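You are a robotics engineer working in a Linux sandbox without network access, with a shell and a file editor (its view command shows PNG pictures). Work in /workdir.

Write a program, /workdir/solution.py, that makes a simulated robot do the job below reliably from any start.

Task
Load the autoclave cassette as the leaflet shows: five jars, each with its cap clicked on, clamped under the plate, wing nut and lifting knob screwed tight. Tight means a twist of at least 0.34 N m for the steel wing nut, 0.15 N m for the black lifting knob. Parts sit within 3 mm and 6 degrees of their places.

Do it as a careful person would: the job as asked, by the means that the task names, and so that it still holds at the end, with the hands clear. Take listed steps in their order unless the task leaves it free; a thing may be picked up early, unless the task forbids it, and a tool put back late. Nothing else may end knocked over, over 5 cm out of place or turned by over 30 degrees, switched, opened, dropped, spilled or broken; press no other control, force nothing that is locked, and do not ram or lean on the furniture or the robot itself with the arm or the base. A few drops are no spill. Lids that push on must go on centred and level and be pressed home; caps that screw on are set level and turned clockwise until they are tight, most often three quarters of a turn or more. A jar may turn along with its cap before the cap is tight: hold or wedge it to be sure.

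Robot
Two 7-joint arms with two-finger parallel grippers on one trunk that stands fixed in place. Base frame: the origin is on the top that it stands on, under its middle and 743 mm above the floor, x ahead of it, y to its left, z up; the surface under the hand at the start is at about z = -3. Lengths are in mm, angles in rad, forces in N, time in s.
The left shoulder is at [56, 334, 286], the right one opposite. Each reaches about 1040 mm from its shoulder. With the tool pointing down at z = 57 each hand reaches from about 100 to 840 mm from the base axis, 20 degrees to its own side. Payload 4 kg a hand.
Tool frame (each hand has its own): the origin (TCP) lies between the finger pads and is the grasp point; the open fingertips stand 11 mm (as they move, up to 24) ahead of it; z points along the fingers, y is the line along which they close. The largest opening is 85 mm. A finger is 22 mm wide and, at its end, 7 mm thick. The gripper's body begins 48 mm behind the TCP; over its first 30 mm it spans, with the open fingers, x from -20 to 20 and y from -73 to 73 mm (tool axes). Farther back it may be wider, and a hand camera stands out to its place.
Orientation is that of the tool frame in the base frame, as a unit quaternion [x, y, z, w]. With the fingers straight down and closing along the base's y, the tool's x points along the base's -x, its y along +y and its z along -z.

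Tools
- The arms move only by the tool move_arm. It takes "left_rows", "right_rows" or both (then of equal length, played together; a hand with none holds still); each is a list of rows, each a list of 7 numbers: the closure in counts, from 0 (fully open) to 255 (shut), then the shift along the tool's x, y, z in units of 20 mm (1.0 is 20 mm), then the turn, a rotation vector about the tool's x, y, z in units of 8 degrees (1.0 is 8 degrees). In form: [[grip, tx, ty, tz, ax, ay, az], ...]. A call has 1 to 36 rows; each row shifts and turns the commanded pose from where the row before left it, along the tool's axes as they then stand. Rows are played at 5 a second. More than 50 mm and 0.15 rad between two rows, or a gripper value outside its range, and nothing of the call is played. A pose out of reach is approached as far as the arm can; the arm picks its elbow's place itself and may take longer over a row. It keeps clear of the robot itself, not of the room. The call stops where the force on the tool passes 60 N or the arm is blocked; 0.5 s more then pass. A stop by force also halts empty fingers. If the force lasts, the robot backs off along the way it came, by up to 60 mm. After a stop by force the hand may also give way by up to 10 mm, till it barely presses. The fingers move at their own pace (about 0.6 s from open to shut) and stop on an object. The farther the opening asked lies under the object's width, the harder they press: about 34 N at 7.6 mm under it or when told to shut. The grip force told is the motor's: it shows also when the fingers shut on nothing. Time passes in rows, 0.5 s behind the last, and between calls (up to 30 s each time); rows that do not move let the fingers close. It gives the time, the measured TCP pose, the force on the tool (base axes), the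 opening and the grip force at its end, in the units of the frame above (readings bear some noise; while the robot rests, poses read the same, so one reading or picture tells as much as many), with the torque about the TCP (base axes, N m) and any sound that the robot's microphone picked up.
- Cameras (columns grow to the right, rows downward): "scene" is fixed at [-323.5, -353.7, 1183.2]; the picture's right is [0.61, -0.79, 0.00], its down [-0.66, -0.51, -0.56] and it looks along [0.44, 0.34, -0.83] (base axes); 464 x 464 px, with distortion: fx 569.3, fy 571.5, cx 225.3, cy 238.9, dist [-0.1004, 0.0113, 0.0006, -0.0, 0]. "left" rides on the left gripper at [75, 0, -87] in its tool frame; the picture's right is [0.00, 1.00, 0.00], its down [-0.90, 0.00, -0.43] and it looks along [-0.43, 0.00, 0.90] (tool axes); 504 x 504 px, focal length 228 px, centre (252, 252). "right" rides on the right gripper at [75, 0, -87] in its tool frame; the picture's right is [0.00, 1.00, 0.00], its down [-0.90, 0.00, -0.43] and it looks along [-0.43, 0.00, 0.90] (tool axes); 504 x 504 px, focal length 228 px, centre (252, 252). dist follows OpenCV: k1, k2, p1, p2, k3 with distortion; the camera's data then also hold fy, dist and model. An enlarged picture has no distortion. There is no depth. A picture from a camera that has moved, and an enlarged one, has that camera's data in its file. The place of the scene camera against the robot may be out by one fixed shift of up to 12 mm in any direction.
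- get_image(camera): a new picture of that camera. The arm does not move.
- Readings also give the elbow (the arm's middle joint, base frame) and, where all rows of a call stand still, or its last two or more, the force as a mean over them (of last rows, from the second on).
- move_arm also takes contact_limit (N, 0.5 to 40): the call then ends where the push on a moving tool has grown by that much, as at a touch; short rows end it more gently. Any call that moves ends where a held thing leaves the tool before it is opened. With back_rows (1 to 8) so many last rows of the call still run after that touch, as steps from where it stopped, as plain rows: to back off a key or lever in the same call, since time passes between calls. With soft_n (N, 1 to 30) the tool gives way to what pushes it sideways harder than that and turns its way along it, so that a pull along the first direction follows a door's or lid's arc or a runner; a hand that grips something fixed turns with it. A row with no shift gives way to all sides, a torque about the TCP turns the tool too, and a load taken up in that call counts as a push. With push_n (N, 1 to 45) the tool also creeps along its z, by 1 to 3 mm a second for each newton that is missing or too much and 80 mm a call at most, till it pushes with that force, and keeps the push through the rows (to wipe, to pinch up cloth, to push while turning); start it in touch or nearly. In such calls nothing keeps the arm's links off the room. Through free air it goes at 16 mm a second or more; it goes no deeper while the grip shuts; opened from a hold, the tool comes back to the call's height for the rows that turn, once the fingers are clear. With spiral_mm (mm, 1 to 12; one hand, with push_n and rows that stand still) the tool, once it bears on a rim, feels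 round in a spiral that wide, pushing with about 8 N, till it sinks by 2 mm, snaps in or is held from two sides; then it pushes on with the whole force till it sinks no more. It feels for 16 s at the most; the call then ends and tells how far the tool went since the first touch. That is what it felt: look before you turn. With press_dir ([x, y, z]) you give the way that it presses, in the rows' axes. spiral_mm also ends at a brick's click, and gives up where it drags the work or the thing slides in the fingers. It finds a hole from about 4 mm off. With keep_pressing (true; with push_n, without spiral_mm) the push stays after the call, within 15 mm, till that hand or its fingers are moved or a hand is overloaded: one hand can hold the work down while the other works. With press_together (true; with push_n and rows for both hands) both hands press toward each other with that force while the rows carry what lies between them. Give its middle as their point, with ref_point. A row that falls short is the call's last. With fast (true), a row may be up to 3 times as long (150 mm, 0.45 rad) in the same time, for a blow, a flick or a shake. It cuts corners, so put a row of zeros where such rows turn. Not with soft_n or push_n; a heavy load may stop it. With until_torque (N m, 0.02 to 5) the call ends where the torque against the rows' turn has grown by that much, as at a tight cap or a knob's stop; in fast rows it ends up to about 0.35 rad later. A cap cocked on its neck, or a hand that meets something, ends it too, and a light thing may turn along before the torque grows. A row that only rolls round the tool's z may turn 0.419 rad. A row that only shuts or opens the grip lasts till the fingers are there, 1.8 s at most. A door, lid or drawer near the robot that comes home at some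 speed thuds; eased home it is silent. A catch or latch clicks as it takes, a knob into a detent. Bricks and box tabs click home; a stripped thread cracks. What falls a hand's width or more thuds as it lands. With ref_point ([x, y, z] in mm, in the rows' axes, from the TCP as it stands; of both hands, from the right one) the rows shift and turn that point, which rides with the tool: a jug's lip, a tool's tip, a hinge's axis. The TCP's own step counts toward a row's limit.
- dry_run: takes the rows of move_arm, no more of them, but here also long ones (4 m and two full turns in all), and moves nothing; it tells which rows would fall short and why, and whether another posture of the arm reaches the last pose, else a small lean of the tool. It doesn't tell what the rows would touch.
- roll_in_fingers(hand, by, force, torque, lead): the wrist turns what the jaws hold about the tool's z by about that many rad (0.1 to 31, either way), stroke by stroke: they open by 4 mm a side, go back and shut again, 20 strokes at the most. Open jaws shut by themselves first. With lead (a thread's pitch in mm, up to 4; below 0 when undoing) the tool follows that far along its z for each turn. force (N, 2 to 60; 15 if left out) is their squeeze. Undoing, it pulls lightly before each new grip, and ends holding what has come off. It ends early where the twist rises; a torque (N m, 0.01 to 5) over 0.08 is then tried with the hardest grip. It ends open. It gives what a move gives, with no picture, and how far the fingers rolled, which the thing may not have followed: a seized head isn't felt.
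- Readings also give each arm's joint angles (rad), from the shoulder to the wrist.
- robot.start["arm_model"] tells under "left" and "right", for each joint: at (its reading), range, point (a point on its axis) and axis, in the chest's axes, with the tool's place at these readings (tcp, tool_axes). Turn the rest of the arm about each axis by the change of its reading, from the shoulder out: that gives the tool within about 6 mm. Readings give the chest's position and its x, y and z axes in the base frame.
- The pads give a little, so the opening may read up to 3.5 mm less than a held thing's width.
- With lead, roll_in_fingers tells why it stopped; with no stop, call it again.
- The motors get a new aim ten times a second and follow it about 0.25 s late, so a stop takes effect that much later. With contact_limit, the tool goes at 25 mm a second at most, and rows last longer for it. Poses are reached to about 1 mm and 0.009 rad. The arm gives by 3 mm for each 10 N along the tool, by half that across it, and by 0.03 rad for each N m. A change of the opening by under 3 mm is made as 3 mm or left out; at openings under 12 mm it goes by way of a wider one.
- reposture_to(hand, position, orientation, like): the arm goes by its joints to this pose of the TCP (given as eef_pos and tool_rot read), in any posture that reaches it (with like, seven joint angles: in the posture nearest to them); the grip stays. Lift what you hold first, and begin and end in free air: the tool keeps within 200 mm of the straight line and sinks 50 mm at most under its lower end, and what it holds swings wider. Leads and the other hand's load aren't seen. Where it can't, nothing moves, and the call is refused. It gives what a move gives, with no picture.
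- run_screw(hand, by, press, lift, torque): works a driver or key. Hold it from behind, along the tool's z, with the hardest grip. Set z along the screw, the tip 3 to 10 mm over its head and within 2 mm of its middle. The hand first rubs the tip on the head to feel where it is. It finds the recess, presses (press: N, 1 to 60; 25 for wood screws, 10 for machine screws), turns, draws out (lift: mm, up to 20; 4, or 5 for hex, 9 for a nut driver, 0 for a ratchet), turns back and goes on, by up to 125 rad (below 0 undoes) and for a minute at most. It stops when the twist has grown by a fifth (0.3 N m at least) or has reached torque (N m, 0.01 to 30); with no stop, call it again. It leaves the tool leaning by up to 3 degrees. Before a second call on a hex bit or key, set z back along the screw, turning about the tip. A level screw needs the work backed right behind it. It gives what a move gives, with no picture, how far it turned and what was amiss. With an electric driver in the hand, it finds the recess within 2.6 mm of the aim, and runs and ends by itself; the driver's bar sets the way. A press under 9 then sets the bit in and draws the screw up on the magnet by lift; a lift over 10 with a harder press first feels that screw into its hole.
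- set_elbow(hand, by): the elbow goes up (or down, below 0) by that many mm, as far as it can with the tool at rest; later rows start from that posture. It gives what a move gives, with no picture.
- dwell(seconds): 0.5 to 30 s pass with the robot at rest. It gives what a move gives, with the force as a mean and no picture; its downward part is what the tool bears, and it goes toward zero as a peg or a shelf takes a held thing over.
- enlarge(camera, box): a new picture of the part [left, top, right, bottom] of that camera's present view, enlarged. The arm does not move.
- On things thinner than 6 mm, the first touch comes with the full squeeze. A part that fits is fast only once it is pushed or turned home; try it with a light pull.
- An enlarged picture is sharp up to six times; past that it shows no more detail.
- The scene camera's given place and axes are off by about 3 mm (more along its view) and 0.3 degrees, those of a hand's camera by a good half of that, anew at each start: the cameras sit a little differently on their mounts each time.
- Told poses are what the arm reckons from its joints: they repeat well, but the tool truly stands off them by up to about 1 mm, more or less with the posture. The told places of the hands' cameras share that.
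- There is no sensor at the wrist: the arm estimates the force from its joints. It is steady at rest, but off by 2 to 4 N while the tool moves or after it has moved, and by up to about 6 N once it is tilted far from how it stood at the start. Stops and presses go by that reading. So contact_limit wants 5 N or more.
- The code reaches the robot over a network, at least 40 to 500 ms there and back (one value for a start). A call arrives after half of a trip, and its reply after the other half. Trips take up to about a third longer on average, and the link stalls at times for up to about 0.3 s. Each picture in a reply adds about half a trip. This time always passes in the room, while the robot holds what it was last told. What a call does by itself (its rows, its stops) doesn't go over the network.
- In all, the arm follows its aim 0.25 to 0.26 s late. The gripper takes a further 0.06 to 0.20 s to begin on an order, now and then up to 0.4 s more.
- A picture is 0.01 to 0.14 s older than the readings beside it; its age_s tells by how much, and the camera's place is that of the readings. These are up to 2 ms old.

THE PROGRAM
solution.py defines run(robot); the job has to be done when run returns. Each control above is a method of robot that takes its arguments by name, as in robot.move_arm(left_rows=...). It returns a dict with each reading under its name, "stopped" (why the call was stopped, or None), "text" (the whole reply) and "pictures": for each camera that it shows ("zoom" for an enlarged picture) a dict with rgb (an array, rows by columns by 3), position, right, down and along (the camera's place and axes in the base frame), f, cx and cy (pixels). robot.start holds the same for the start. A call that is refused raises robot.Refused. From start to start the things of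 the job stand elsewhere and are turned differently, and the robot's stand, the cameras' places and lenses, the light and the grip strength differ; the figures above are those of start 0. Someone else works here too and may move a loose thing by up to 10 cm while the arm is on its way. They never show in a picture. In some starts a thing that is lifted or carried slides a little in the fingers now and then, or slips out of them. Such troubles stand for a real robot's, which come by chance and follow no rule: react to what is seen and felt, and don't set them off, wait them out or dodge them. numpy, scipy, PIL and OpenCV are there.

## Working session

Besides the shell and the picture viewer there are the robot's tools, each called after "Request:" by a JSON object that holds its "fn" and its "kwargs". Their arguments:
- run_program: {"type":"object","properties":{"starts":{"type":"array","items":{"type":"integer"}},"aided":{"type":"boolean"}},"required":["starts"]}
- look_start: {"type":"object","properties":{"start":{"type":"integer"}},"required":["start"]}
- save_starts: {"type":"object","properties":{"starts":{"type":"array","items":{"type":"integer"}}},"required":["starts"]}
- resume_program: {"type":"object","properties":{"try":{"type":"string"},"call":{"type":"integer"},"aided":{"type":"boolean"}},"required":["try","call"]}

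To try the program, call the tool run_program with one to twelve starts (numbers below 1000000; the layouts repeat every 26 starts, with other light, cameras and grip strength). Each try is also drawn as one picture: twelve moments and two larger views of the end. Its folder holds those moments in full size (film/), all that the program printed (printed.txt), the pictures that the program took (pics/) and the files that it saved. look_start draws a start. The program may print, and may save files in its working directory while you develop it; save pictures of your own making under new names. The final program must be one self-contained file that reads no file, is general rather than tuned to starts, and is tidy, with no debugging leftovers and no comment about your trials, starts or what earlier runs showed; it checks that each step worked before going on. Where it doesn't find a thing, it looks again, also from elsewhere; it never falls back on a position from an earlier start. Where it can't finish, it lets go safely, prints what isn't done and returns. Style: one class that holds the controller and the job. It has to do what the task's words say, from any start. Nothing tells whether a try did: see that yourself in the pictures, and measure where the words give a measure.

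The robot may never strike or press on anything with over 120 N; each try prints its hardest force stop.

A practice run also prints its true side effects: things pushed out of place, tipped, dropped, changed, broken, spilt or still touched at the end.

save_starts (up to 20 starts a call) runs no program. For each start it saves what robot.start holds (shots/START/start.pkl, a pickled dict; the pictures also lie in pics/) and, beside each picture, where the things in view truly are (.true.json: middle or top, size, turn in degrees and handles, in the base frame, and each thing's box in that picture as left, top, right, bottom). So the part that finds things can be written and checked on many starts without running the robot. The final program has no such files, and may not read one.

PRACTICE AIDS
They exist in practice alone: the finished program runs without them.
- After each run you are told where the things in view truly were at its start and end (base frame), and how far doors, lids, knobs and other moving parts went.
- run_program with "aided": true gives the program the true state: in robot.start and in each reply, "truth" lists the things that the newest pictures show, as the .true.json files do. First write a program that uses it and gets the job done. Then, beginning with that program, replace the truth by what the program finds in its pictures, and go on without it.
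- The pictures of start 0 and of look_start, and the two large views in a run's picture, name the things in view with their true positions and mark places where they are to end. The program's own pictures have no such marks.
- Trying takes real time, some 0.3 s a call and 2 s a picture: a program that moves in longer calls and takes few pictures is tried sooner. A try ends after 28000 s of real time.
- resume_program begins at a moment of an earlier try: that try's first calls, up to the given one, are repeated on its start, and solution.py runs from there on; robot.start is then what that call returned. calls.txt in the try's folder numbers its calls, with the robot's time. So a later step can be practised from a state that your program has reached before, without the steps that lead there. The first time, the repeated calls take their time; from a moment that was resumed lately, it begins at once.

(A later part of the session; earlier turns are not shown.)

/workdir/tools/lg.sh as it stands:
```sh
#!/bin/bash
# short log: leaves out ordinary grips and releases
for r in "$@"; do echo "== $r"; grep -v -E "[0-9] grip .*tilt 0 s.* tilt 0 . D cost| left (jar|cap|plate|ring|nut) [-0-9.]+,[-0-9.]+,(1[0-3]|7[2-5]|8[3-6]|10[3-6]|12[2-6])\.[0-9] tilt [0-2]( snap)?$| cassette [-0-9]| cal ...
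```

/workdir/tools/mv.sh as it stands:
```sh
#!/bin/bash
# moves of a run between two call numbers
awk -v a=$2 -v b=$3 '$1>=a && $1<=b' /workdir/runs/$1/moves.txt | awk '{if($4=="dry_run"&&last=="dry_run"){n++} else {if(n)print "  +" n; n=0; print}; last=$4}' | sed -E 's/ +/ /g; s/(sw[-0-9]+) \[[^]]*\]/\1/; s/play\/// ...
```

Request:
{"fn": "run_program", "kwargs": {"starts": [52,54,55,57,58,61,62,63], "aided": true}}

```text
start 52: the program ran to its end; ended at 1788 s after 1398 calls; force stops 0; side effects: none; picture: runs/028_start52/film.png
truly, at the start (base frame, mm): steel cassette base middle [328.0, 1.0, 68.0], turned -103.0 degrees; squash paste jar middle [491.0, 459.0, 32.0], turned 120.0 degrees; squash paste jar middle [479.0, -19.0, 32.0], turned 65.0 degrees; squash paste jar middle [526.0, 245.0, 40.0], turned -175.0 degrees; squash paste jar middle [285.0, 467.0, 32.0], turned -23.0 degrees; squash paste jar middle [475.0, 98.0, 32.0], turned 160.0 degrees; clamping plate middle [364.0, -253.0, 15.0], turned -100.0 degrees; red buffer ring middle [88.0, -255.0, 3.0], turned -115.0 degrees; gold press-on cap middle [274.0, 343.0, 10.0], turned -33.0 degrees; gold press-on cap middle [456.0, 337.0, 10.0], turned 81.0 degrees; gold press-on cap middle [397.0, 490.0, 2.0], turned -122.0 degrees; gold press-on cap middle [149.0, 226.0, 2.0], turned 45.0 degrees; gold press-on cap middle [324.0, 165.0, 10.0], turned -129.0 degrees; steel wing nut middle [114.0, -122.0, 7.0], turned 82.0 degrees; black lifting knob middle [195.0, -226.0, 19.0], turned 97.0 degrees; paste jar board middle [403.0, 278.0, 1.0], turned -100.0 degrees
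truly, at the end (base frame, mm): steel cassette base middle [328.0, 1.0, 68.0], turned -103.0 degrees; squash paste jar middle [298.0, -50.0, 43.0], turned -28.0 degrees; squash paste jar middle [384.0, 24.0, 43.0], turned 93.0 degrees; squash paste jar middle [324.0, 61.0, 43.0], turned 111.0 degrees; squash paste jar middle [368.0, -44.0, 43.0], turned -76.0 degrees; squash paste jar middle [270.0, 16.0, 43.0], turned -149.0 degrees; clamping plate middle [328.0, 2.0, 92.0], turned -62.0 degrees; red buffer ring middle [328.0, 2.0, 108.0], turned -108.0 degrees; gold press-on cap middle [368.0, -44.0, 76.0], turned -61.0 degrees; gold press-on cap middle [270.0, 16.0, 76.0], turned 27.0 degrees; gold press-on cap middle [298.0, -50.0, 76.0], turned -63.0 degrees; steel wing nut middle [328.0, 1.0, 124.0], turned 146.0 degrees; black lifting knob middle [429.0, -106.0, 14.0], turned 168.0 degrees; pink balsam middle [328.0, -592.0, 233.0], turned 80.0 degrees; red geranium middle [493.0, -617.0, 254.0], turned 80.0 degrees

start 54: the program ran to its end; ended at 1067 s after 873 calls; force stops 0; side effects: none; picture: runs/028_start54/film.png
truly, at the start (base frame, mm): steel cassette base middle [354.0, 22.0, 67.0], turned -89.0 degrees; squash paste jar middle [395.0, 470.0, 31.0], turned 92.0 degrees; squash paste jar middle [308.0, 205.0, 39.0], turned -164.0 degrees; squash paste jar middle [499.0, 23.0, 31.0], turned -19.0 degrees; squash paste jar middle [252.0, 380.0, 39.0], turned -10.0 degrees; squash paste jar middle [318.0, 504.0, 31.0], turned 108.0 degrees; clamping plate middle [405.0, -212.0, 14.0], turned -88.0 degrees; red buffer ring middle [216.0, -274.0, 10.0], turned -106.0 degrees; gold press-on cap middle [87.0, 153.0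, 2.0], turned 42.0 degrees; gold press-on cap middle [165.0, 4.0, 2.0], turned 131.0 degrees; gold press-on cap middle [192.0, 263.0, 10.0], turned 99.0 degrees; gold press-on cap middle [391.0, 281.0, 10.0], turned -55.0 degrees; gold press-on cap middle [203.0, 499.0, 2.0], turned 79.0 degrees; steel wing nut middle [150.0, -151.0, 7.0], turned 60.0 degrees; cassette parts board middle [355.0, -214.0, 0.0], turned -88.0 degrees; cassette leaflet middle [621.0, 362.0, 129.0], turned -88.0 degrees
truly, at the end (base frame, mm): steel cassette base middle [355.0, 22.0, 67.0], turned -89.0 degrees; squash paste jar middle [296.0, 22.0, 43.0], turned 99.0 degrees; squash paste jar middle [402.0, 57.0, 43.0], turned -136.0 degrees; squash paste jar middle [404.0, -12.0, 43.0], turned -48.0 degrees; squash paste jar middle [337.0, -35.0, 43.0], turned -41.0 degrees; clamping plate middle [355.0, 23.0, 91.0], turned -77.0 degrees; red buffer ring middle [355.0, 23.0, 107.0], turned -74.0 degrees; gold press-on cap middle [337.0, -34.0, 76.0], turned -16.0 degrees; gold press-on cap middle [404.0, -12.0, 76.0], turned -4.0 degrees; steel wing nut middle [355.0, 22.0, 124.0], turned 148.0 degrees; black lifting knob middle [355.0, 22.0, 148.0], turned -149.0 degrees; pink balsam middle [440.0, -551.0, 232.0], turned 92.0 degrees; radio middle [190.0, -580.0, 242.0], turned -178.0 degrees; red geranium middle [607.0, -541.0, 254.0], turned 92.0 degrees; radio tuning knob middle [89.0, -533.0, 202.0], turned to 0.0 degrees (shut 0.0, open 270.0)
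truly, parts that move: radio tuning knob turns from 0 (shut) to 270 (open) degrees: 0 at the start, 0 to 0 on the way, 0 at the end

start 55: the program ran to its end; ended at 868 s after 793 calls; force stops 0; side effects: none; picture: runs/028_start55/film.png
truly, at the start (base frame, mm): steel cassette base middle [301.0, 88.0, 67.0], turned -84.0 degrees; squash paste jar middle [291.0, 551.0, 31.0], turned -150.0 degrees; squash paste jar middle [38.0, 452.0, 31.0], turned -112.0 degrees; squash paste jar middle [46.0, 206.0, 31.0], turned 178.0 degrees; squash paste jar middle [403.0, 301.0, 39.0], turned -168.0 degrees; squash paste jar middle [105.0, 73.0, 31.0], turned 0.0 degrees; clamping plate middle [372.0, -152.0, 14.0], turned -90.0 degrees; red buffer ring middle [131.0, -1.0, 2.0], turned 150.0 degrees; gold press-on cap middle [393.0, 437.0, 10.0], turned -59.0 degrees; gold press-on cap middle [191.0, 276.0, 10.0], turned 30.0 degrees; gold press-on cap middle [236.0, 379.0, 10.0], turned -102.0 degrees; gold press-on cap middle [412.0, 556.0, 2.0], turned 69.0 degrees; gold press-on cap middle [480.0, 124.0, 2.0], turned 90.0 degrees; steel wing nut middle [354.0, -338.0, 6.0], turned -71.0 degrees; black lifting knob middle [175.0, -317.0, 10.0], turned -73.0 degrees; cassette leaflet middle [603.0, 405.0, 128.0], turned -88.0 degrees
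truly, at the end (base frame, mm): steel cassette base middle [301.0, 88.0, 67.0], turned -84.0 degrees; squash paste jar middle [354.0, 57.0, 43.0], turned 97.0 degrees; squash paste jar middle [289.0, 31.0, 43.0], turned 43.0 degrees; squash paste jar middle [347.0, 128.0, 43.0], turned 112.0 degrees; squash paste jar middle [278.0, 143.0, 43.0], turned 77.0 degrees; clamping plate middle [302.0, 89.0, 91.0], turned -63.0 degrees; red buffer ring middle [302.0, 89.0, 107.0], turned 134.0 degrees; gold press-on cap middle [347.0, 128.0, 76.0], turned -109.0 degrees; gold press-on cap middle [242.0, 83.0, 76.0], turned 4.0 degrees; gold press-on cap middle [289.0, 31.0, 76.0], turned -91.0 degrees; gold press-on cap middle [354.0, 57.0, 76.0], turned -8.0 degrees; gold press-on cap middle [278.0, 143.0, 76.0], turned 92.0 degrees; steel wing nut middle [354.0, -338.0, 6.0], turned -71.0 degrees; black lifting knob middle [175.0, -317.0, 10.0], turned -73.0 degrees; pink balsam middle [403.0, -511.0, 232.0], turned 98.0 degrees; red geranium middle [568.0, -491.0, 253.0], turned 91.0 degrees
truly, parts that move: microwave timer dial turns from 0 (shut) to 300 (open) degrees: 0 at the start, 0 to 0 on the way, 0 at the end

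start 57: the program ran to its end; ended at 1293 s after 928 calls; force stops 0; side effects: none; picture: runs/028_start57/film.png
truly, at the start (base frame, mm): steel cassette base middle [362.0, 70.0, 68.0], turned -99.0 degrees; squash paste jar middle [483.0, 458.0, 40.0], turned -178.0 degrees; squash paste jar middle [72.0, 445.0, 32.0], turned -120.0 degrees; squash paste jar middle [485.0, 342.0, 40.0], turned -153.0 degrees; squash paste jar middle [227.0, 551.0, 32.0], turned -31.0 degrees; squash paste jar middle [278.0, 421.0, 40.0], turned -141.0 degrees; clamping plate middle [424.0, -180.0, 15.0], turned -89.0 degrees; red buffer ring middle [217.0, -358.0, 3.0], turned -51.0 degrees; gold press-on cap middle [162.0, 59.0, 3.0], turned 146.0 degrees; gold press-on cap middle [324.0, 348.0, 11.0], turned -89.0 degrees; gold press-on cap middle [151.0, 216.0, 3.0], turned -38.0 degrees; gold press-on cap middle [308.0, 536.0, 3.0], turned -86.0 degrees; gold press-on cap middle [508.0, 232.0, 8.0], turned -34.0 degrees; steel wing nut middle [298.0, -351.0, 8.0], turned -24.0 degrees; black lifting knob middle [253.0, -123.0, 19.0], turned -44.0 degrees; cassette leaflet middle [653.0, 390.0, 130.0], turned -89.0 degrees
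truly, at the end (base frame, mm): steel cassette base middle [362.0, 70.0, 68.0], turned -99.0 degrees; squash paste jar middle [302.0, 79.0, 44.0], turned -159.0 degrees; squash paste jar middle [405.0, 28.0, 44.0], turned 128.0 degrees; squash paste jar middle [415.0, 98.0, 44.0], turned -159.0 degrees; squash paste jar middle [353.0, 129.0, 44.0], turned -159.0 degrees; squash paste jar middle [335.0, 18.0, 44.0], turned 73.0 degrees; clamping plate middle [363.0, 71.0, 93.0], turned -75.0 degrees; red buffer ring middle [362.0, 71.0, 109.0], turned -15.0 degrees; gold press-on cap middle [354.0, 129.0, 77.0], turned 166.0 degrees; gold press-on cap middle [405.0, 28.0, 77.0], turned -132.0 degrees; gold press-on cap middle [302.0, 79.0, 77.0], turned -51.0 degrees; gold press-on cap middle [335.0, 18.0, 77.0], turned -45.0 degrees; steel wing nut middle [362.0, 70.0, 125.0], turned -32.0 degrees; black lifting knob middle [362.0, 70.0, 150.0], turned 119.0 degrees; pink balsam middle [453.0, -520.0, 234.0], turned 91.0 degrees; radio middle [202.0, -543.0, 243.0], turned -179.0 degrees

start 58: the program ran to its end; ended at 1175 s after 874 calls; force stops 0; side effects: none; picture: runs/028_start58/film.png
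truly, at the start (base frame, mm): steel cassette base middle [319.0, -18.0, 70.0], turned -89.0 degrees; squash paste jar middle [313.0, 145.0, 42.0], turned 112.0 degrees; squash paste jar middle [398.0, 265.0, 42.0], turned 102.0 degrees; squash paste jar middle [463.0, 124.0, 42.0], turned 86.0 degrees; squash paste jar middle [318.0, 325.0, 42.0], turned -170.0 degrees; squash paste jar middle [293.0, 222.0, 42.0], turned -93.0 degrees; clamping plate middle [383.0, -286.0, 17.0], turned -89.0 degrees; red buffer ring middle [314.0, -143.0, 5.0], turned 169.0 degrees; gold press-on cap middle [279.0, 411.0, 4.0], turned -145.0 degrees; gold press-on cap middle [159.0, 122.0, 9.0], turned 146.0 degrees; gold press-on cap middle [404.0, 451.0, 4.0], turned -76.0 degrees; gold press-on cap middle [39.0, 150.0, 4.0], turned -120.0 degrees; gold press-on cap middle [223.0, 310.0, 12.0], turned -134.0 degrees; steel wing nut middle [218.0, -141.0, 9.0], turned -171.0 degrees; black lifting knob middle [153.0, -121.0, 13.0], turned -159.0 degrees; cassette leaflet middle [614.0, 265.0, 131.0], turned -87.0 degrees
truly, at the end (base frame, mm): steel cassette base middle [319.0, -17.0, 70.0], turned -89.0 degrees; squash paste jar middle [260.0, -18.0, 46.0], turned 13.0 degrees; squash paste jar middle [369.0, -51.0, 45.0], turned 118.0 degrees; squash paste jar middle [302.0, -75.0, 46.0], turned -126.0 degrees; clamping plate middle [319.0, -16.0, 94.0], turned -27.0 degrees; red buffer ring middle [319.0, -16.0, 110.0], turned -179.0 degrees; gold press-on cap middle [302.0, -75.0, 78.0], turned 158.0 degrees; gold press-on cap middle [369.0, -51.0, 78.0], turned -142.0 degrees; steel wing nut middle [319.0, -17.0, 126.0], turned -177.0 degrees; black lifting knob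 middle [319.0, -17.0, 151.0], turned 174.0 degrees; pink balsam middle [411.0, -626.0, 235.0], turned 91.0 degrees; red geranium middle [577.0, -619.0, 256.0], turned 91.0 degrees
truly, parts that move: radio volume knob turns from 0 (shut) to 270 (open) degrees: 0 at the start, 0 to 0 on the way, 0 at the end

start 61: the program ran to its end; ended at 1277 s after 908 calls; force stops 0; side effects: none; picture: runs/028_start61/film.png
truly, at the start (base frame, mm): steel cassette base middle [289.0, -32.0, 66.0], turned -89.0 degrees; squash paste jar middle [179.0, 308.0, 38.0], turned -170.0 degrees; squash paste jar middle [478.0, -110.0, 30.0], turned -129.0 degrees; squash paste jar middle [429.0, -14.0, 30.0], turned 3.0 degrees; squash paste jar middle [256.0, 309.0, 38.0], turned -121.0 degrees; squash paste jar middle [426.0, 63.0, 30.0], turned 164.0 degrees; clamping plate middle [324.0, -251.0, 13.0], turned 87.0 degrees; red buffer ring middle [214.0, -481.0, 1.0], turned 14.0 degrees; gold press-on cap middle [197.0, 424.0, 0.0], turned -25.0 degrees; gold press-on cap middle [120.0, -80.0, 0.0], turned 36.0 degrees; gold press-on cap middle [25.0, 120.0, 0.0], turned 119.0 degrees; gold press-on cap middle [313.0, 117.0, 8.0], turned 17.0 degrees; gold press-on cap middle [419.0, 212.0, 8.0], turned -163.0 degrees; steel wing nut middle [313.0, -458.0, 5.0], turned -142.0 degrees; black lifting knob middle [157.0, -454.0, 9.0], turned -55.0 degrees; yellow t-shirt middle [578.0, -389.0, 30.0], its own corners (two of the hem, then the upper outer ends) [[498.0, -394.0, 0.0], [571.0, -385.0, 0.0], [628.0, -486.0, 0.0], [522.0, -313.0, 0.0]], the middle of its top edge [662.0, -411.0, 4.0], 20% lying open
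truly, at the end (base frame, mm): steel cassette base middle [289.0, -32.0, 66.0], turned -89.0 degrees; squash paste jar middle [272.0, -89.0, 42.0], turned -100.0 degrees; squash paste jar middle [339.0, -66.0, 42.0], turned 82.0 degrees; squash paste jar middle [229.0, -33.0, 42.0], turned -143.0 degrees; clamping plate middle [289.0, -32.0, 90.0], turned 95.0 degrees; red buffer ring middle [289.0, -33.0, 106.0], turned 106.0 degrees; gold press-on cap middle [339.0, -67.0, 74.0], turned -142.0 degrees; gold press-on cap middle [272.0, -89.0, 74.0], turned 39.0 degrees; gold press-on cap middle [229.0, -33.0, 74.0], turned 4.0 degrees; steel wing nut middle [289.0, -32.0, 122.0], turned -97.0 degrees; black lifting knob middle [289.0, -32.0, 147.0], turned -177.0 degrees; pink balsam middle [370.0, -637.0, 231.0], turned 91.0 degrees; red geranium middle [536.0, -630.0, 252.0], turned 91.0 degrees
truly, parts that move: microwave timer dial turns from 0 (shut) to 300 (open) degrees: 0 at the start, 0 to 0 on the way, 0 at the end; radio volume knob turns from 0 (shut) to 270 (open) degrees: 0 at the start, 0 to 0 on the way, 0 at the end

start 62: the program ran to its end; ended at 1215 s after 830 calls; force stops 0; side effects: none; picture: runs/028_start62/film.png
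truly, at the start (base frame, mm): steel cassette base middle [331.0, 5.0, 63.0], turned -91.0 degrees; squash paste jar middle [370.0, 463.0, 27.0], turned 166.0 degrees; squash paste jar middle [500.0, -46.0, 27.0], turned -162.0 degrees; squash paste jar middle [508.0, 251.0, 29.0], turned -13.0 degrees; squash paste jar middle [363.0, 322.0, 35.0], turned 42.0 degrees; squash paste jar middle [476.0, 85.0, 27.0], turned -7.0 degrees; clamping plate middle [369.0, -338.0, 10.0], turned 87.0 degrees; red buffer ring middle [211.0, -267.0, 6.0], turned 1.0 degrees; gold press-on cap middle [391.0, 233.0, 5.0], turned 91.0 degrees; gold press-on cap middle [211.0, 449.0, -3.0], turned -131.0 degrees; gold press-on cap middle [454.0, 423.0, -3.0], turned -18.0 degrees; gold press-on cap middle [94.0, 172.0, -3.0], turned -165.0 degrees; gold press-on cap middle [273.0, 354.0, 5.0], turned -3.0 degrees; steel wing nut middle [89.0, -121.0, 2.0], turned -45.0 degrees; black lifting knob middle [130.0, -211.0, 6.0], turned -80.0 degrees; cassette leaflet middle [626.0, 296.0, 124.0], turned -91.0 degrees
truly, at the end (base frame, mm): steel cassette base middle [327.0, 6.0, 63.0], turned -94.0 degrees; squash paste jar middle [372.0, -32.0, 38.0], turned -153.0 degrees; squash paste jar middle [378.0, 38.0, 39.0], turned 40.0 degrees; squash paste jar middle [305.0, -49.0, 39.0], turned -110.0 degrees; clamping plate middle [327.0, 7.0, 87.0], turned 130.0 degrees; red buffer ring middle [326.0, 7.0, 103.0], turned 23.0 degrees; gold press-on cap middle [372.0, -32.0, 71.0], turned -151.0 degrees; steel wing nut middle [327.0, 6.0, 119.0], turned -20.0 degrees; black lifting knob middle [327.0, 6.0, 144.0], turned 177.0 degrees; pink balsam middle [386.0, -604.0, 228.0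], turned 89.0 degrees; red geranium middle [553.0, -604.0, 249.0], turned 89.0 degrees; radio middle [134.0, -617.0, 238.0], turned 179.0 degrees
truly, parts that move: radio volume knob turns from 0 (shut) to 270 (open) degrees: 0 at the start, 0 to 0 on the way, 0 at the end

start 63: the program ran to its end; ended at 1072 s after 808 calls; force stops 0; side effects: none; picture: runs/028_start63/film.png
truly, at the start (base frame, mm): steel cassette base middle [383.0, -16.0, 62.0], turned -86.0 degrees; squash paste jar middle [290.0, 251.0, 34.0], turned 123.0 degrees; squash paste jar middle [586.0, -13.0, 26.0], turned 175.0 degrees; squash paste jar middle [253.0, 420.0, 26.0], turned -90.0 degrees; squash paste jar middle [430.0, 149.0, 34.0], turned 75.0 degrees; squash paste jar middle [207.0, 227.0, 34.0], turned 33.0 degrees; clamping plate middle [421.0, -361.0, 9.0], turned 95.0 degrees; red buffer ring middle [291.0, -378.0, 5.0], turned -57.0 degrees; gold press-on cap middle [336.0, 160.0, 5.0], turned 68.0 degrees; gold press-on cap middle [220.0, 24.0, -3.0], turned 169.0 degrees; gold press-on cap middle [166.0, 375.0, 1.0], turned -132.0 degrees; gold press-on cap middle [96.0, 8.0, -3.0], turned 59.0 degrees; gold press-on cap middle [243.0, -63.0, -3.0], turned -12.0 degrees; steel wing nut middle [248.0, -283.0, 10.0], turned 123.0 degrees; black lifting knob middle [339.0, -216.0, 13.0], turned -90.0 degrees; cassette leaflet middle [607.0, 306.0, 124.0], turned -89.0 degrees
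truly, at the end (base frame, mm): steel cassette base middle [386.0, -17.0, 62.0], turned -93.0 degrees; squash paste jar middle [437.0, 14.0, 38.0], turned 117.0 degrees; squash paste jar middle [365.0, -73.0, 38.0], turned 142.0 degrees; squash paste jar middle [432.0, -55.0, 38.0], turned 28.0 degrees; squash paste jar middle [326.0, -14.0, 38.0], turned -18.0 degrees; clamping plate middle [386.0, -17.0, 86.0], turned -145.0 degrees; red buffer ring middle [386.0, -18.0, 102.0], turned -2.0 degrees; gold press-on cap middle [326.0, -14.0, 71.0], turned -114.0 degrees; gold press-on cap middle [365.0, -73.0, 71.0], turned 3.0 degrees; steel wing nut middle [386.0, -17.0, 119.0], turned 171.0 degrees; black lifting knob middle [386.0, -17.0, 143.0], turned -62.0 degrees; pink balsam middle [483.0, -610.0, 227.0], turned 95.0 degrees; radio middle [233.0, -649.0, 237.0], turned -175.0 degrees; radio volume knob middle [177.0, -602.0, 197.0], turned to 0.0 degrees (shut 0.0, open 270.0)
truly, parts that move: radio volume knob turns from 0 (shut) to 270 (open) degrees: 0 at the start, 0 to 0 on the way, 0 at the end
```

```bash
cd /workdir; N=70 W=170 tools/lg.sh 028_start52 028_start55
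```

```text
== 028_start52
t116 #90 chart 0.75 0.72,0.89 c17:1.10 k91:0.85 n:0.52 p:0.84 r:1.28 missing []
t440 #299 grip cap 324,167,5T17 s1.22 err -0.2,-0.1,0.1T17 r D cost4 52.4 50.5
t529 #361   seat 0.34,0.34,0.52 -0.7,0.2,-0.0
t556 #378 grip ring 88,-255,-3T0 s1.37 err 0.3,0.4,-0.4T0 r - cost36 24.0 26.6
t569 #386   left ring 356.8,-186.0,7.9T0
t665 #448 steady right True 15,-81,112 [-0.7, -3.1, 25.8]
t892 #590 nut turns 6.28 sd 0.06 25:0.11 25:0.38 8:0.57 8:0.34 8:0.40 8:0.34 8:0.60 8:0.65
t906 #602 grip knob 186,-210,18T90 s1.01 err -0.3,0.9,-1.3T90 r - cost40 26.8 64.7
t932 #613   left knob 409.7,-226.2,7.2T0
t1049 #661 REFUSED reposture_to it found no way there; nothing moved
t1049 #661 REFUSED reposture_to it found no way there; nothing moved
t1049 #661 REFUSED reposture_to it found no way there; nothing moved
t1090 #747   left knob 429.8,-107.3,-0.6T0
t1216 #802 REFUSED reposture_to it found no way there; nothing moved
t1216 #802 REFUSED reposture_to it found no way there; nothing moved
t1216 #802 REFUSED reposture_to it found no way there; nothing moved
t1258 #889   left knob 430.8,-106.2,-1.1T0
t1387 #946 REFUSED reposture_to it found no way there; nothing moved
t1387 #946 REFUSED reposture_to it found no way there; nothing moved
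t1387 #946 REFUSED reposture_to it found no way there; nothing moved
t1440 #1097   left knob 430.8,-107.5,-0.5T0
t1570 #1154 REFUSED reposture_to it found no way there; nothing moved
t1570 #1154 REFUSED reposture_to it found no way there; nothing moved
t1570 #1154 REFUSED reposture_to it found no way there; nothing moved
t1624 #1305   left knob 430.9,-105.8,-0.3T0
t1753 #1362 REFUSED reposture_to it found no way there; nothing moved
t1753 #1362 REFUSED reposture_to it found no way there; nothing moved
t1753 #1362 REFUSED reposture_to it found no way there; nothing moved
stopped, because the arm keeps meeting something on its way; not fitted: 1 x knob
t1771 #1375   left knob 430.2,-106.4,-0.5T0
end 1788.2 real 2601 cpu 49 mem 201
== 028_start55
t90 #85 chart 0.76 0.84,0.92 k91:0.82 n:0.70 p:0.75 r:1.28 missing ['jar']
t90 #85 SEARCH
t162 #153 chart 0.74 0.82,0.91 k91:0.85 n8:0.62 p:0.81 r:1.32 missing []
t317 #262 grip jar 38,451,-4T0 s1.00 err -0.4,-1.1,-0.3T0 l - cost29 50.8 84.2
t331 #271   left jar 379.2,360.2,8.5T0
t584 #473 NO GRIP nut 354,-338,-4T0 s0.75 err -0.1,0.5,0.0T0 r - cost29 34.8 0.0
t586 #474 NO PICK nut 354,-338,-4
t593 #483 AROUND 354,-338,4 k91:0.85 n:0.71 missing []
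t603 #494 NO GRIP nut 354,-338,-5T0 s0.72 err 0.0,0.4,-0.0T0 r - cost29 34.5 0.0
t605 #495 NO PICK nut 354,-338,-5
t611 #504 AROUND 354,-338,6 k91:0.85 n:0.72 missing []
t621 #515 NO GRIP nut 354,-338,-5T0 s0.74 err -0.1,0.4,-0.0T0 r - cost29 34.8 0.1
t623 #516 NO PICK nut 354,-338,-5
t629 #525 AROUND 354,-338,6 k91:0.85 n8:0.71 missing []
t640 #536 NO GRIP nut 354,-338,-5T0 s0.73 err 0.1,0.4,-0.1T0 r - cost29 34.5 0.1
t642 #537 NO PICK nut 354,-338,-5
t648 #546 AROUND 354,-338,6 k91:0.85 n:0.70 missing []
t658 #557 NO GRIP nut 354,-338,-5T0 s0.74 err 0.0,0.5,-0.0T0 r - cost29 33.9 0.1
t660 #558 NO PICK nut 354,-338,-5
t666 #567 AROUND 354,-338,6 k91:0.85 n8:0.70 missing []
t677 #578 NO GRIP nut 354,-337,-5T0 s0.79 err -0.1,0.6,-0.0T0 r - cost29 34.8 0.1
t679 #579 NO PICK nut 354,-337,-5
t685 #588 AROUND 354,-338,7 k91:0.85 n8:0.71 missing []
t696 #599 NO GRIP nut 354,-338,-5T0 s0.72 err 0.2,0.5,-0.0T0 r - cost29 34.8 0.1
t698 #600 NO PICK nut 354,-338,-5
t704 #609 AROUND 354,-338,6 k91:0.85 n8:0.70 missing []
t714 #620 NO GRIP nut 354,-338,-5T0 s0.74 err 0.0,0.4,-0.0T0 r - cost29 34.8 0.0
t716 #621 NO PICK nut 354,-338,-5
t722 #630 AROUND 354,-338,7 k91:0.85 n:0.70 missing []
t732 #641 NO GRIP nut 354,-337,-5T0 s0.73 err 0.1,0.6,-0.1T0 r - cost29 34.8 0.1
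t734 #642 NO PICK nut 354,-337,-5
t740 #651 AROUND 354,-338,6 k91:0.85 n8:0.68 missing []
t750 #662 NO GRIP nut 354,-337,-5T0 s0.73 err 0.0,0.6,-0.1T0 r - cost29 33.9 0.0
t752 #663 NO PICK nut 354,-337,-5
t759 #672 AROUND 354,-337,5 k91:0.85 n:0.69 missing []
t769 #683 NO GRIP nut 354,-338,-5T0 s0.71 err -0.0,0.4,-0.1T0 r - cost29 34.5 0.0
t771 #684 NO PICK nut 354,-338,-5
t777 #693 AROUND 354,-338,6 k91:0.85 n:0.72 missing []
t787 #704 NO GRIP nut 354,-337,-5T0 s0.74 err 0.1,0.6,-0.1T0 r - cost29 33.9 0.1
t789 #705 NO PICK nut 354,-337,-5
t795 #714 AROUND 354,-338,6 k91:0.85 n:0.71 missing []
t806 #725 NO GRIP nut 354,-338,-5T0 s0.74 err 0.0,0.5,-0.0T0 r - cost29 34.8 0.0
t808 #726 NO PICK nut 354,-338,-5
t814 #735 AROUND 354,-338,6 k91:0.85 n8:0.70 missing []
t824 #746 NO GRIP nut 354,-337,-5T0 s0.76 err 0.1,0.5,-0.1T0 r - cost29 34.5 0.2
t826 #747 NO PICK nut 354,-337,-5
t832 #756 AROUND 354,-338,5 k91:0.85 n:0.71 missing []
t843 #767 NO GRIP nut 354,-337,-5T0 s0.68 err -0.0,0.5,-0.0T0 r - cost29 33.9 0.1
t845 #768 NO PICK nut 354,-337,-5
t851 #777 AROUND 354,-338,6 k91:0.85 n:0.70 missing []
t861 #788 NO GRIP nut 354,-337,-5T0 s0.71 err 0.0,0.7,-0.1T0 r - cost29 34.8 0.0
t863 #789 NO PICK nut 354,-337,-5
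stopped, because the nut could not be fitted; not fitted: 1 x nut, 1 x knob
end 868.3 real 1088 cpu 96 mem 228
```

```bash
cd /workdir && N=40 W=170 tools/lg.sh 028_start54 028_start57 028_start58 028_start61 028_start62 028_start63
```

```text
== 028_start54
t93 #86 chart 0.67 0.76,0.87 k92:0.71 n:0.60 p:0.84 r:1.34 missing []
t307 #248   left cap 335.1,76.5,71.6T0 snap
t364 #293 NO GRIP cap 86,153,-4T0 s1.16 err -0.7,-0.1,-0.2T0 r D cost0 66.4 0.1
t366 #294 NO PICK cap 86,153,-4
t380 #308 AROUND 86,153,2 k92:0.71 n:0.60 p:0.84 r:1.34 missing []
t477 #384   seat 0.28,0.28,0.61 -0.3,0.3,-0.0
t570 #448 steady right True 14,-81,113 [0.3, -6.2, 24.4]
t748 #587 nut turns 6.28 sd 0.06 25:0.30 11:0.44 8:0.38 8:0.26 8:0.09 14:0.22 18:0.51 8:0.60
t771 #605 grip knob 121,-88,8T89 s1.02 err -0.6,0.4,-1.9T90 l - cost70 27.6 45.8
t783 #613   left knob 285.9,-138.2,21.2T90
t798 #646 grip knob 285,-142,17T90 s0.94 err -0.9,-0.9,-1.4T90 l - cost43 27.2 46.0
t813 #655   left knob 239.4,-135.1,7.5T0
t848 #680   left knob 354.6,21.1,140.9T0
t868 #691 steady right True -84,0,112 [-4.9, -2.2, 24.0]
t1056 #867 knob turns 4.87 sd 0.06 6:-0.05 6:-0.19 6:0.04 6:0.05 4:0.06 6:0.11 6:0.14 6:1.25 pop pop snap snap
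the cassette is loaded
end 1066.9 real 2572 cpu 45 mem 201
== 028_start57
t104 #88 chart 0.73 0.65,0.92 c11:1.04 k90:1.00 n:0.68 p:0.80 r:1.30 missing []
t262 #192 grip jar 72,446,-2T0 s1.08 err 0.5,0.9,0.5T0 l - cost29 50.8 54.4
t275 #200   left jar 385.2,401.9,14.1T0
t344 #250   left cap 418.6,96.3,47.8T1
t357 #256   PRESS 45.0 {} 419.6,97.1,108.9 ['snap']
t408 #291   left cap 354.4,134.4,60.6T1
t421 #298   PRESS 45.0 {} 355.0,135.7,108.6 ['snap']
t460 #325   left cap 304.7,82.3,46.5T1
t472 #331   PRESS 45.0 {} 305.8,84.9,108.5 ['snap']
t497 #348 grip cap 508,233,4T12 s1.30 err 1.0,-0.0,1.2T12 l D cost8 52.1 43.5
t518 #362   left cap 337.3,13.7,61.6T0
t531 #368   PRESS 45.0 {} 338.2,13.4,109.0 ['snap']
t585 #411   seat 0.33,0.33,0.68 0.0,0.7,0.0
t642 #451 grip nut 299,-351,-2T0 s0.71 err 0.8,0.2,0.3T0 l - cost31 18.0 54.8
t654 #459   left nut 278.7,-202.0,7.8T0
t704 #493 steady right True 28,-76,112 [-1.9, -7.9, 25.5]
t902 #635 nut turns 6.31 sd 0.07 25:0.26 14:0.14 14:0.04 24:0.35 8:0.47 8:0.47 8:0.54 8:0.60
t920 #649 grip knob 258,-140,19T90 s1.02 err 0.3,0.1,0.1T90 r - cost48 26.7 54.5
t952 #669   left knob 458.4,-228.5,7.8T1
t959 #673 REFUSED reposture_to it found no way there; nothing moved
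t959 #673 REFUSED reposture_to it found no way there; nothing moved
t959 #673 REFUSED reposture_to it found no way there; nothing moved
t994 #701 REFUSED reposture_to it found no way there; nothing moved
t994 #701 REFUSED reposture_to it found no way there; nothing moved
t994 #701 REFUSED reposture_to it found no way there; nothing moved
t1028 #719 REFUSED reposture_to it found no way there; nothing moved
t1078 #740   left knob 362.0,70.4,140.5T0
t1092 #748 steady left True 1,82,112 [-1.3, 5.2, 24.5]
t1286 #917 knob turns 4.86 sd 0.07 6:-0.07 6:-0.16 6:-0.08 6:-0.02 6:0.05 6:0.08 6:0.02 6:0.47 pop pop pop snap snap snap
the cassette is loaded
end 1292.5 real 3379 cpu 43 mem 201
== 028_start58
t107 #87 chart 0.80 0.81,0.88 k92:0.77 n:0.53 p:0.63 r6:1.18 missing []
t377 #267   held 0.71,0.69,0.68,0.70,0.68,0.61 moved -0.2,-0.0,2.0 1deg err -0.2,-0.8,-2.4T0 mine 1
t402 #284 grip cap 160,122,4T10 s1.26 err 0.5,-0.1,0.4T9 r D cost2 52.0 54.7
t483 #378   seat 0.34,0.34,0.61 -0.3,0.1,-0.0
t547 #420 grip nut 219,-141,-2T0 s0.79 err 0.8,0.1,-0.4T0 l - cost37 17.9 56.1
t559 #428   left nut 170.5,-25.1,-1.0T0
t615 #464 steady right True 16,-81,113 [-3.1, -3.9, 24.9]
t812 #600 nut turns 6.18 sd 0.07 35:-0.01 34:-0.04 25:-0.10 21:0.07 25:0.25 16:-0.06 16:0.61 8:0.82
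t838 #618 grip knob 137,-127,11T89 s1.02 err 0.2,-0.2,-1.7T90 l - cost72 27.6 55.6
t851 #626   left knob 252.5,-204.3,20.8T90
t867 #639 grip knob 251,-202,19T90 s1.12 err 0.4,-0.3,-1.5T90 l - cost49 26.8 56.2
t883 #648   left knob 299.2,-198.5,7.9T0
t923 #674   left knob 319.1,-17.3,140.6T0
t946 #686 steady right True 14,-80,113 [-3.2, -4.2, 25.2]
t1166 #869 knob turns 4.88 sd 0.06 6:-0.04 6:-0.10 6:-0.04 6:0.03 6:0.04 6:0.06 6:0.20 6:1.13
the cassette is loaded
end 1174.9 real 2812 cpu 45 mem 192
== 028_start61
t103 #85 chart 0.75 0.73,0.86 k90:0.73 n:0.69 p:0.84 r:1.27 missing []
t339 #235   left cap 338.8,4.6,53.7T1
t352 #241   PRESS 45.0 {} 338.8,6.6,108.9 ['snap']
t373 #259   held 0.65,0.71,0.67,0.66,0.69,0.65 moved -0.3,-0.0,2.5 1deg err -0.1,-0.8,-2.5T1 mine 1
t386 #266   left cap 271.1,24.1,70.3T0 snap
t450 #309 NO GRIP cap 120,-80,-6T0 s1.26 err 0.2,0.0,0.1T0 l D cost0 66.5 0.0
t452 #310 NO PICK cap 120,-80,-6
t456 #318 AROUND 121,-81,0 k90:0.73 n:0.69 p:0.84 r:1.27 missing []
t495 #345   left cap 272.0,-91.7,63.4T1 snap
t538 #373   left cap 339.3,-69.0,60.8T0 snap
t557 #391   seat 0.32,0.32,0.68 -0.4,0.4,-0.0
t625 #435 grip nut 313,-459,-6T0 s0.81 err -0.3,-0.8,-0.1T0 r - cost29 17.9 43.7
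t638 #443   left nut 409.7,-122.1,-0.6T0
t660 #462   seat 0.59,0.59,0.75 1.1,1.1,-0.0
t686 #475 steady left True 14,81,113 [0.3, 8.6, 25.9]
t880 #609 nut turns 6.26 sd 0.06 18:0.04 25:0.03 25:0.36 8:0.19 8:0.40 8:0.49 8:0.52 8:0.60
t901 #623 grip knob 167,-469,7T91 s1.02 err -0.3,-1.3,-1.8T90 l - cost124 37.6 44.1
t904 #626   held 0.00,0.07,0.08,0.23,0.22,0.14 moved -1.2,4.8,7.0 15deg err 0.5,-1.3,-8.9T90 mine 81
t913 #631   left knob 245.7,-224.5,17.3T90
t930 #644 grip knob 241,-228,16T90 s1.09 err 0.1,0.1,-0.8T90 l - cost70 27.7 43.9
t942 #652   left knob 246.9,-222.8,21.1T90
t958 #667 grip knob 246,-226,16T90 s0.99 err -0.2,-0.5,-1.2T90 l - cost36 27.0 43.8
t974 #676   left knob 140.1,-125.3,-0.1T0
t1012 #701   left knob 289.2,-32.9,140.8T1
t1029 #710 steady right True 14,-81,112 [-2.1, -1.6, 26.4]
t1269 #903 knob turns 4.87 sd 0.06 6:0.02 6:-0.07 6:0.02 6:0.02 4:0.13 6:0.27 6:0.27 6:0.77 pop pop pop pop snap snap snap snap
the cassette is loaded
end 1276.4 real 3269 cpu 46 mem 193
== 028_start62
t116 #88 chart 0.67 0.91,0.78 k89:0.74 n:0.52 p:0.83 r:1.30 missing []
t283 #190 grip jar 503,251,-6T8 s1.15 err -0.1,-0.0,0.1T8 l D cost12 49.9 76.4
t294 #197   held 0.73,0.71,0.59,0.71,0.65,0.61 moved 0.0,0.1,3.0 3deg err -0.1,-0.1,-0.3T3 mine 3
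t322 #215 NO GRIP cap 391,233,-0T0 s1.24 err 0.1,-0.1,0.5T0 l D cost1 66.0 0.1
t324 #216 NO PICK cap 391,233,-0
t330 #224 AROUND 392,234,6 k89:0.74 n:0.52 p:0.83 r:1.30 missing []
t652 #430 steady right True 14,-81,112 [4.5, -3.5, 24.7]
t857 #563 nut turns 6.24 sd 0.07 25:-0.01 19:0.05 25:0.30 12:0.32 10:0.02 10:0.22 18:0.45 8:0.67
t877 #577 grip knob 134,-228,5T90 s1.00 err 0.8,-0.3,-1.1T90 r - cost46 28.1 77.0
t906 #591   left knob 246.1,186.4,7.8T0
t952 #619   left knob 330.5,5.4,140.2T0
t972 #632 steady left True 15,81,112 [2.1, 6.2, 24.5]
t1206 #825 knob turns 4.87 sd 0.07 6:-0.06 6:0.12 6:-0.00 6:-0.06 6:0.19 6:0.13 6:-0.07 6:0.67 pop pop snap snap
the cassette is loaded
end 1215.1 real 2890 cpu 46 mem 201
== 028_start63
t99 #87 chart 0.74 0.75,0.73 k89:0.93 n:0.55 p:0.82 r:1.26 missing []
t264 #202   seat 0.54,0.54 -1.0,-1.7,0.0
t389 #292 grip cap 166,375,-4T9 s1.22 err -0.5,0.5,0.5T9 r D cost17 51.1 53.0
t464 #349   seat 0.31,0.32,0.61 0.2,-0.6,-0.0
t561 #412 steady right True 0,-81,113 [-0.1, -3.3, 25.0]
t765 #551 nut turns 6.17 sd 0.06 34:-0.03 34:-0.02 36:0.01 25:0.05 21:0.04 25:0.20 19:0.49 8:0.74
t782 #565 grip knob 335,-233,11T90 s1.12 err 0.1,-0.1,-2.2T90 r - cost67 26.8 86.4
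t794 #573   left knob 399.1,-238.3,20.8T90
t808 #586 grip knob 399,-239,12T90 s1.04 err -0.3,-0.6,-1.5T90 r - cost42 26.8 86.5
t822 #595   left knob 355.9,-195.9,8.1T0
t846 #615   seat 0.47,0.47,0.55 5.5,1.1,-0.0
t861 #621   left knob 386.6,-15.9,141.4T0
t873 #628 steady left True 15,82,113 [-4.2, 5.4, 24.6]
t1064 #803 knob turns 4.86 sd 0.05 6:0.07 6:-0.02 6:0.04 6:0.04 6:0.07 6:0.15 6:0.09 6:0.47 pop snap
the cassette is loaded
end 1072.2 real 2855 cpu 41 mem 196
```

```bash
cd /workdir && for s in 54 57 61 62 63; do echo == $s; grep -B1 -A1 -E "pop" runs/028_start$s/stops.txt | cut -c1-150; done; grep -A3 "NO GRIP cap" runs/028_start{54,61,62}/log.txt | grep -E "grip cap|GRIP" | cut -c1-90; grep -A2 -E "t58[0-9]" runs/028_start55/stops.txt | head -5| cut -c1-170; tools/mv.sh 028_start55 464 474
```

```text
== 54
  t867 r ['play', 'lower', 'steady'] [269.5, 22.4, 108.8] [-2.7, 0.9, 2.5] stopped in row 11 (right hand)  
  t868 r ['play', 'steady', 'steady'] [269.6, 22.2, 108.4] [-4.9, -2.2, 24.0]  pop, pop 
  t1042 r ['play', 'shift', 'rise'] [269.7, 21.9, 125.4] [-1.5, 0.3, 0.9]  snap, snap 
== 57
  t1076 r ['play', 'lower', 'caught'] [363.0, 70.0, 177.6] [-1.2, 0.9, -1.5] stopped in row 4 (right hand):  
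  t1090 l ['play', 'lower', 'steady'] [364.1, 153.9, 110.1] [1.0, -0.1, 2.0] stopped in row 11 (left hand): pop, pop, pop 
  t1092 l ['play', 'steady', 'steady'] [363.8, 153.9, 109.7] [-1.3, 5.2, 24.5]  snap 
== 61
  t1010 l ['play', 'lower', 'caught'] [289.0, -32.5, 175.9] [1.4, -3.1, 1.5] stopped in row 4 (left hand):   
  t1027 r ['play', 'lower', 'steady'] [302.6, -114.9, 107.1] [-1.7, 0.9, 2.8] stopped in row 11 (right hand) pop, pop 
  t1029 r ['play', 'steady', 'steady'] [302.5, -114.9, 106.6] [-2.1, -1.6, 26.4]  pop, pop, snap, snap 
  t1239 r ['play', 'shift', 'rise'] [303.2, -115.0, 124.7] [-2.4, 1.6, 0.6]  snap, snap 
== 62
  t950 r ['play', 'lower', 'caught'] [330.6, 5.5, 172.7] [-0.6, -0.4, -0.6] stopped in row 4 (right hand):  
  t970 l ['play', 'lower', 'steady'] [346.0, 88.0, 104.2] [2.6, 3.4, 4.8] stopped in row 11 (left hand): pop, pop 
  t972 l ['play', 'steady', 'steady'] [345.7, 88.1, 103.9] [2.1, 6.2, 24.5]  snap, snap 
== 63
  t859 r ['play', 'lower', 'caught'] [386.6, -15.8, 172.5] [-1.6, -4.3, 0.8] stopped in row 4 (right hand):  
  t871 l ['play', 'lower', 'steady'] [403.2, 66.6, 104.0] [-2.0, 1.2, -0.4] stopped in row 11 (left hand): pop 
  t1060 l ['play', 'shift', 'rise'] [402.8, 65.8, 119.0] [-0.8, 1.9, -1.7]  snap 
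runs/028_start54/log.txt:t364 #293 NO GRIP cap 86,153,-4 tilt 0 s1.16 err -0.7,-0.1,-0.2 t
runs/028_start54/log.txt-t405 #326 grip cap 9,203,-4 tilt 0 s1.18 err -1.0,-0.0,-0.2 tilt 
runs/028_start61/log.txt:t450 #309 NO GRIP cap 120,-80,-6 tilt 0 s1.26 err 0.2,0.0,0.1 til
runs/028_start61/log.txt-t473 #331 grip cap 45,-132,-6 tilt 0 s1.27 err -0.4,-0.3,0.2 tilt
runs/028_start62/log.txt:t322 #215 NO GRIP cap 391,233,-0 tilt 0 s1.24 err 0.1,-0.1,0.5 ti
runs/028_start62/log.txt-t347 #236 grip cap 425,290,-0 tilt 0 s1.31 err 0.3,0.0,0.5 tilt 0
  t584 r ['play', 'lower', 'grip'] [356.4, -347.1, 78.0] [1.6, -0.8, -1.3] stopped in row 7 (right hand):  
  t602 r ['play', 'lower', 'grip'] [357.7, -347.0, 78.3] [0.8, -0.3, 0.1] stopped in row 6 (right hand):  
  t620 r ['play', 'lower', 'grip'] [357.8, -347.3, 78.6] [-0.3, -0.1, -0.5] stopped in row 7 (right hand):  
464 t577.5 r 8 follow/travel [ 334.6 -276.2 124.9] tilt2 d323 b9 roll-81 sw4 [0.4, 0.2, 0.3, 2.2, -0.2, 0.6, -1.1]
468 t579.7 r 4 follow/travel [ 356.9 -350.1 95.9] tilt10 d341 b-13 roll-59 sw4 [-0.0, 0.4, 0.2, 2.2, -0.3, 0.6, -0.6]
471 t581.6 r 3 follow/travel [ 357.6 -349.3 96. ] tilt10 d343 b-13 roll-59 sw4 [-0.0, 0.4, 0.2, 2.2, -0.3, 0.6, -0.6]
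472 t583.6 r 17 lower/grip [ 356.4 -347.1 78. ] tilt9 d334 b-12 roll-60 sw4 [-0.0, 0.4, 0.2, 2.2, -0.4, 0.5, -0.6]
473 t584.4 r 1 grip/grip [ 357.3 -350.7 97.3] tilt10 d343 b-13 roll-59 sw4 [-0.0, 0.4, 0.2, 2.2, -0.3, 0.6, -0.6]
474 t586.4 r 7 shift/rise [ 357.6 -350.1 205.7] tilt10 d393 b-13 roll-59 sw2 [0.0, 0.1, 0.2, 2.0, -0.2, 1.0, -0.8]
```

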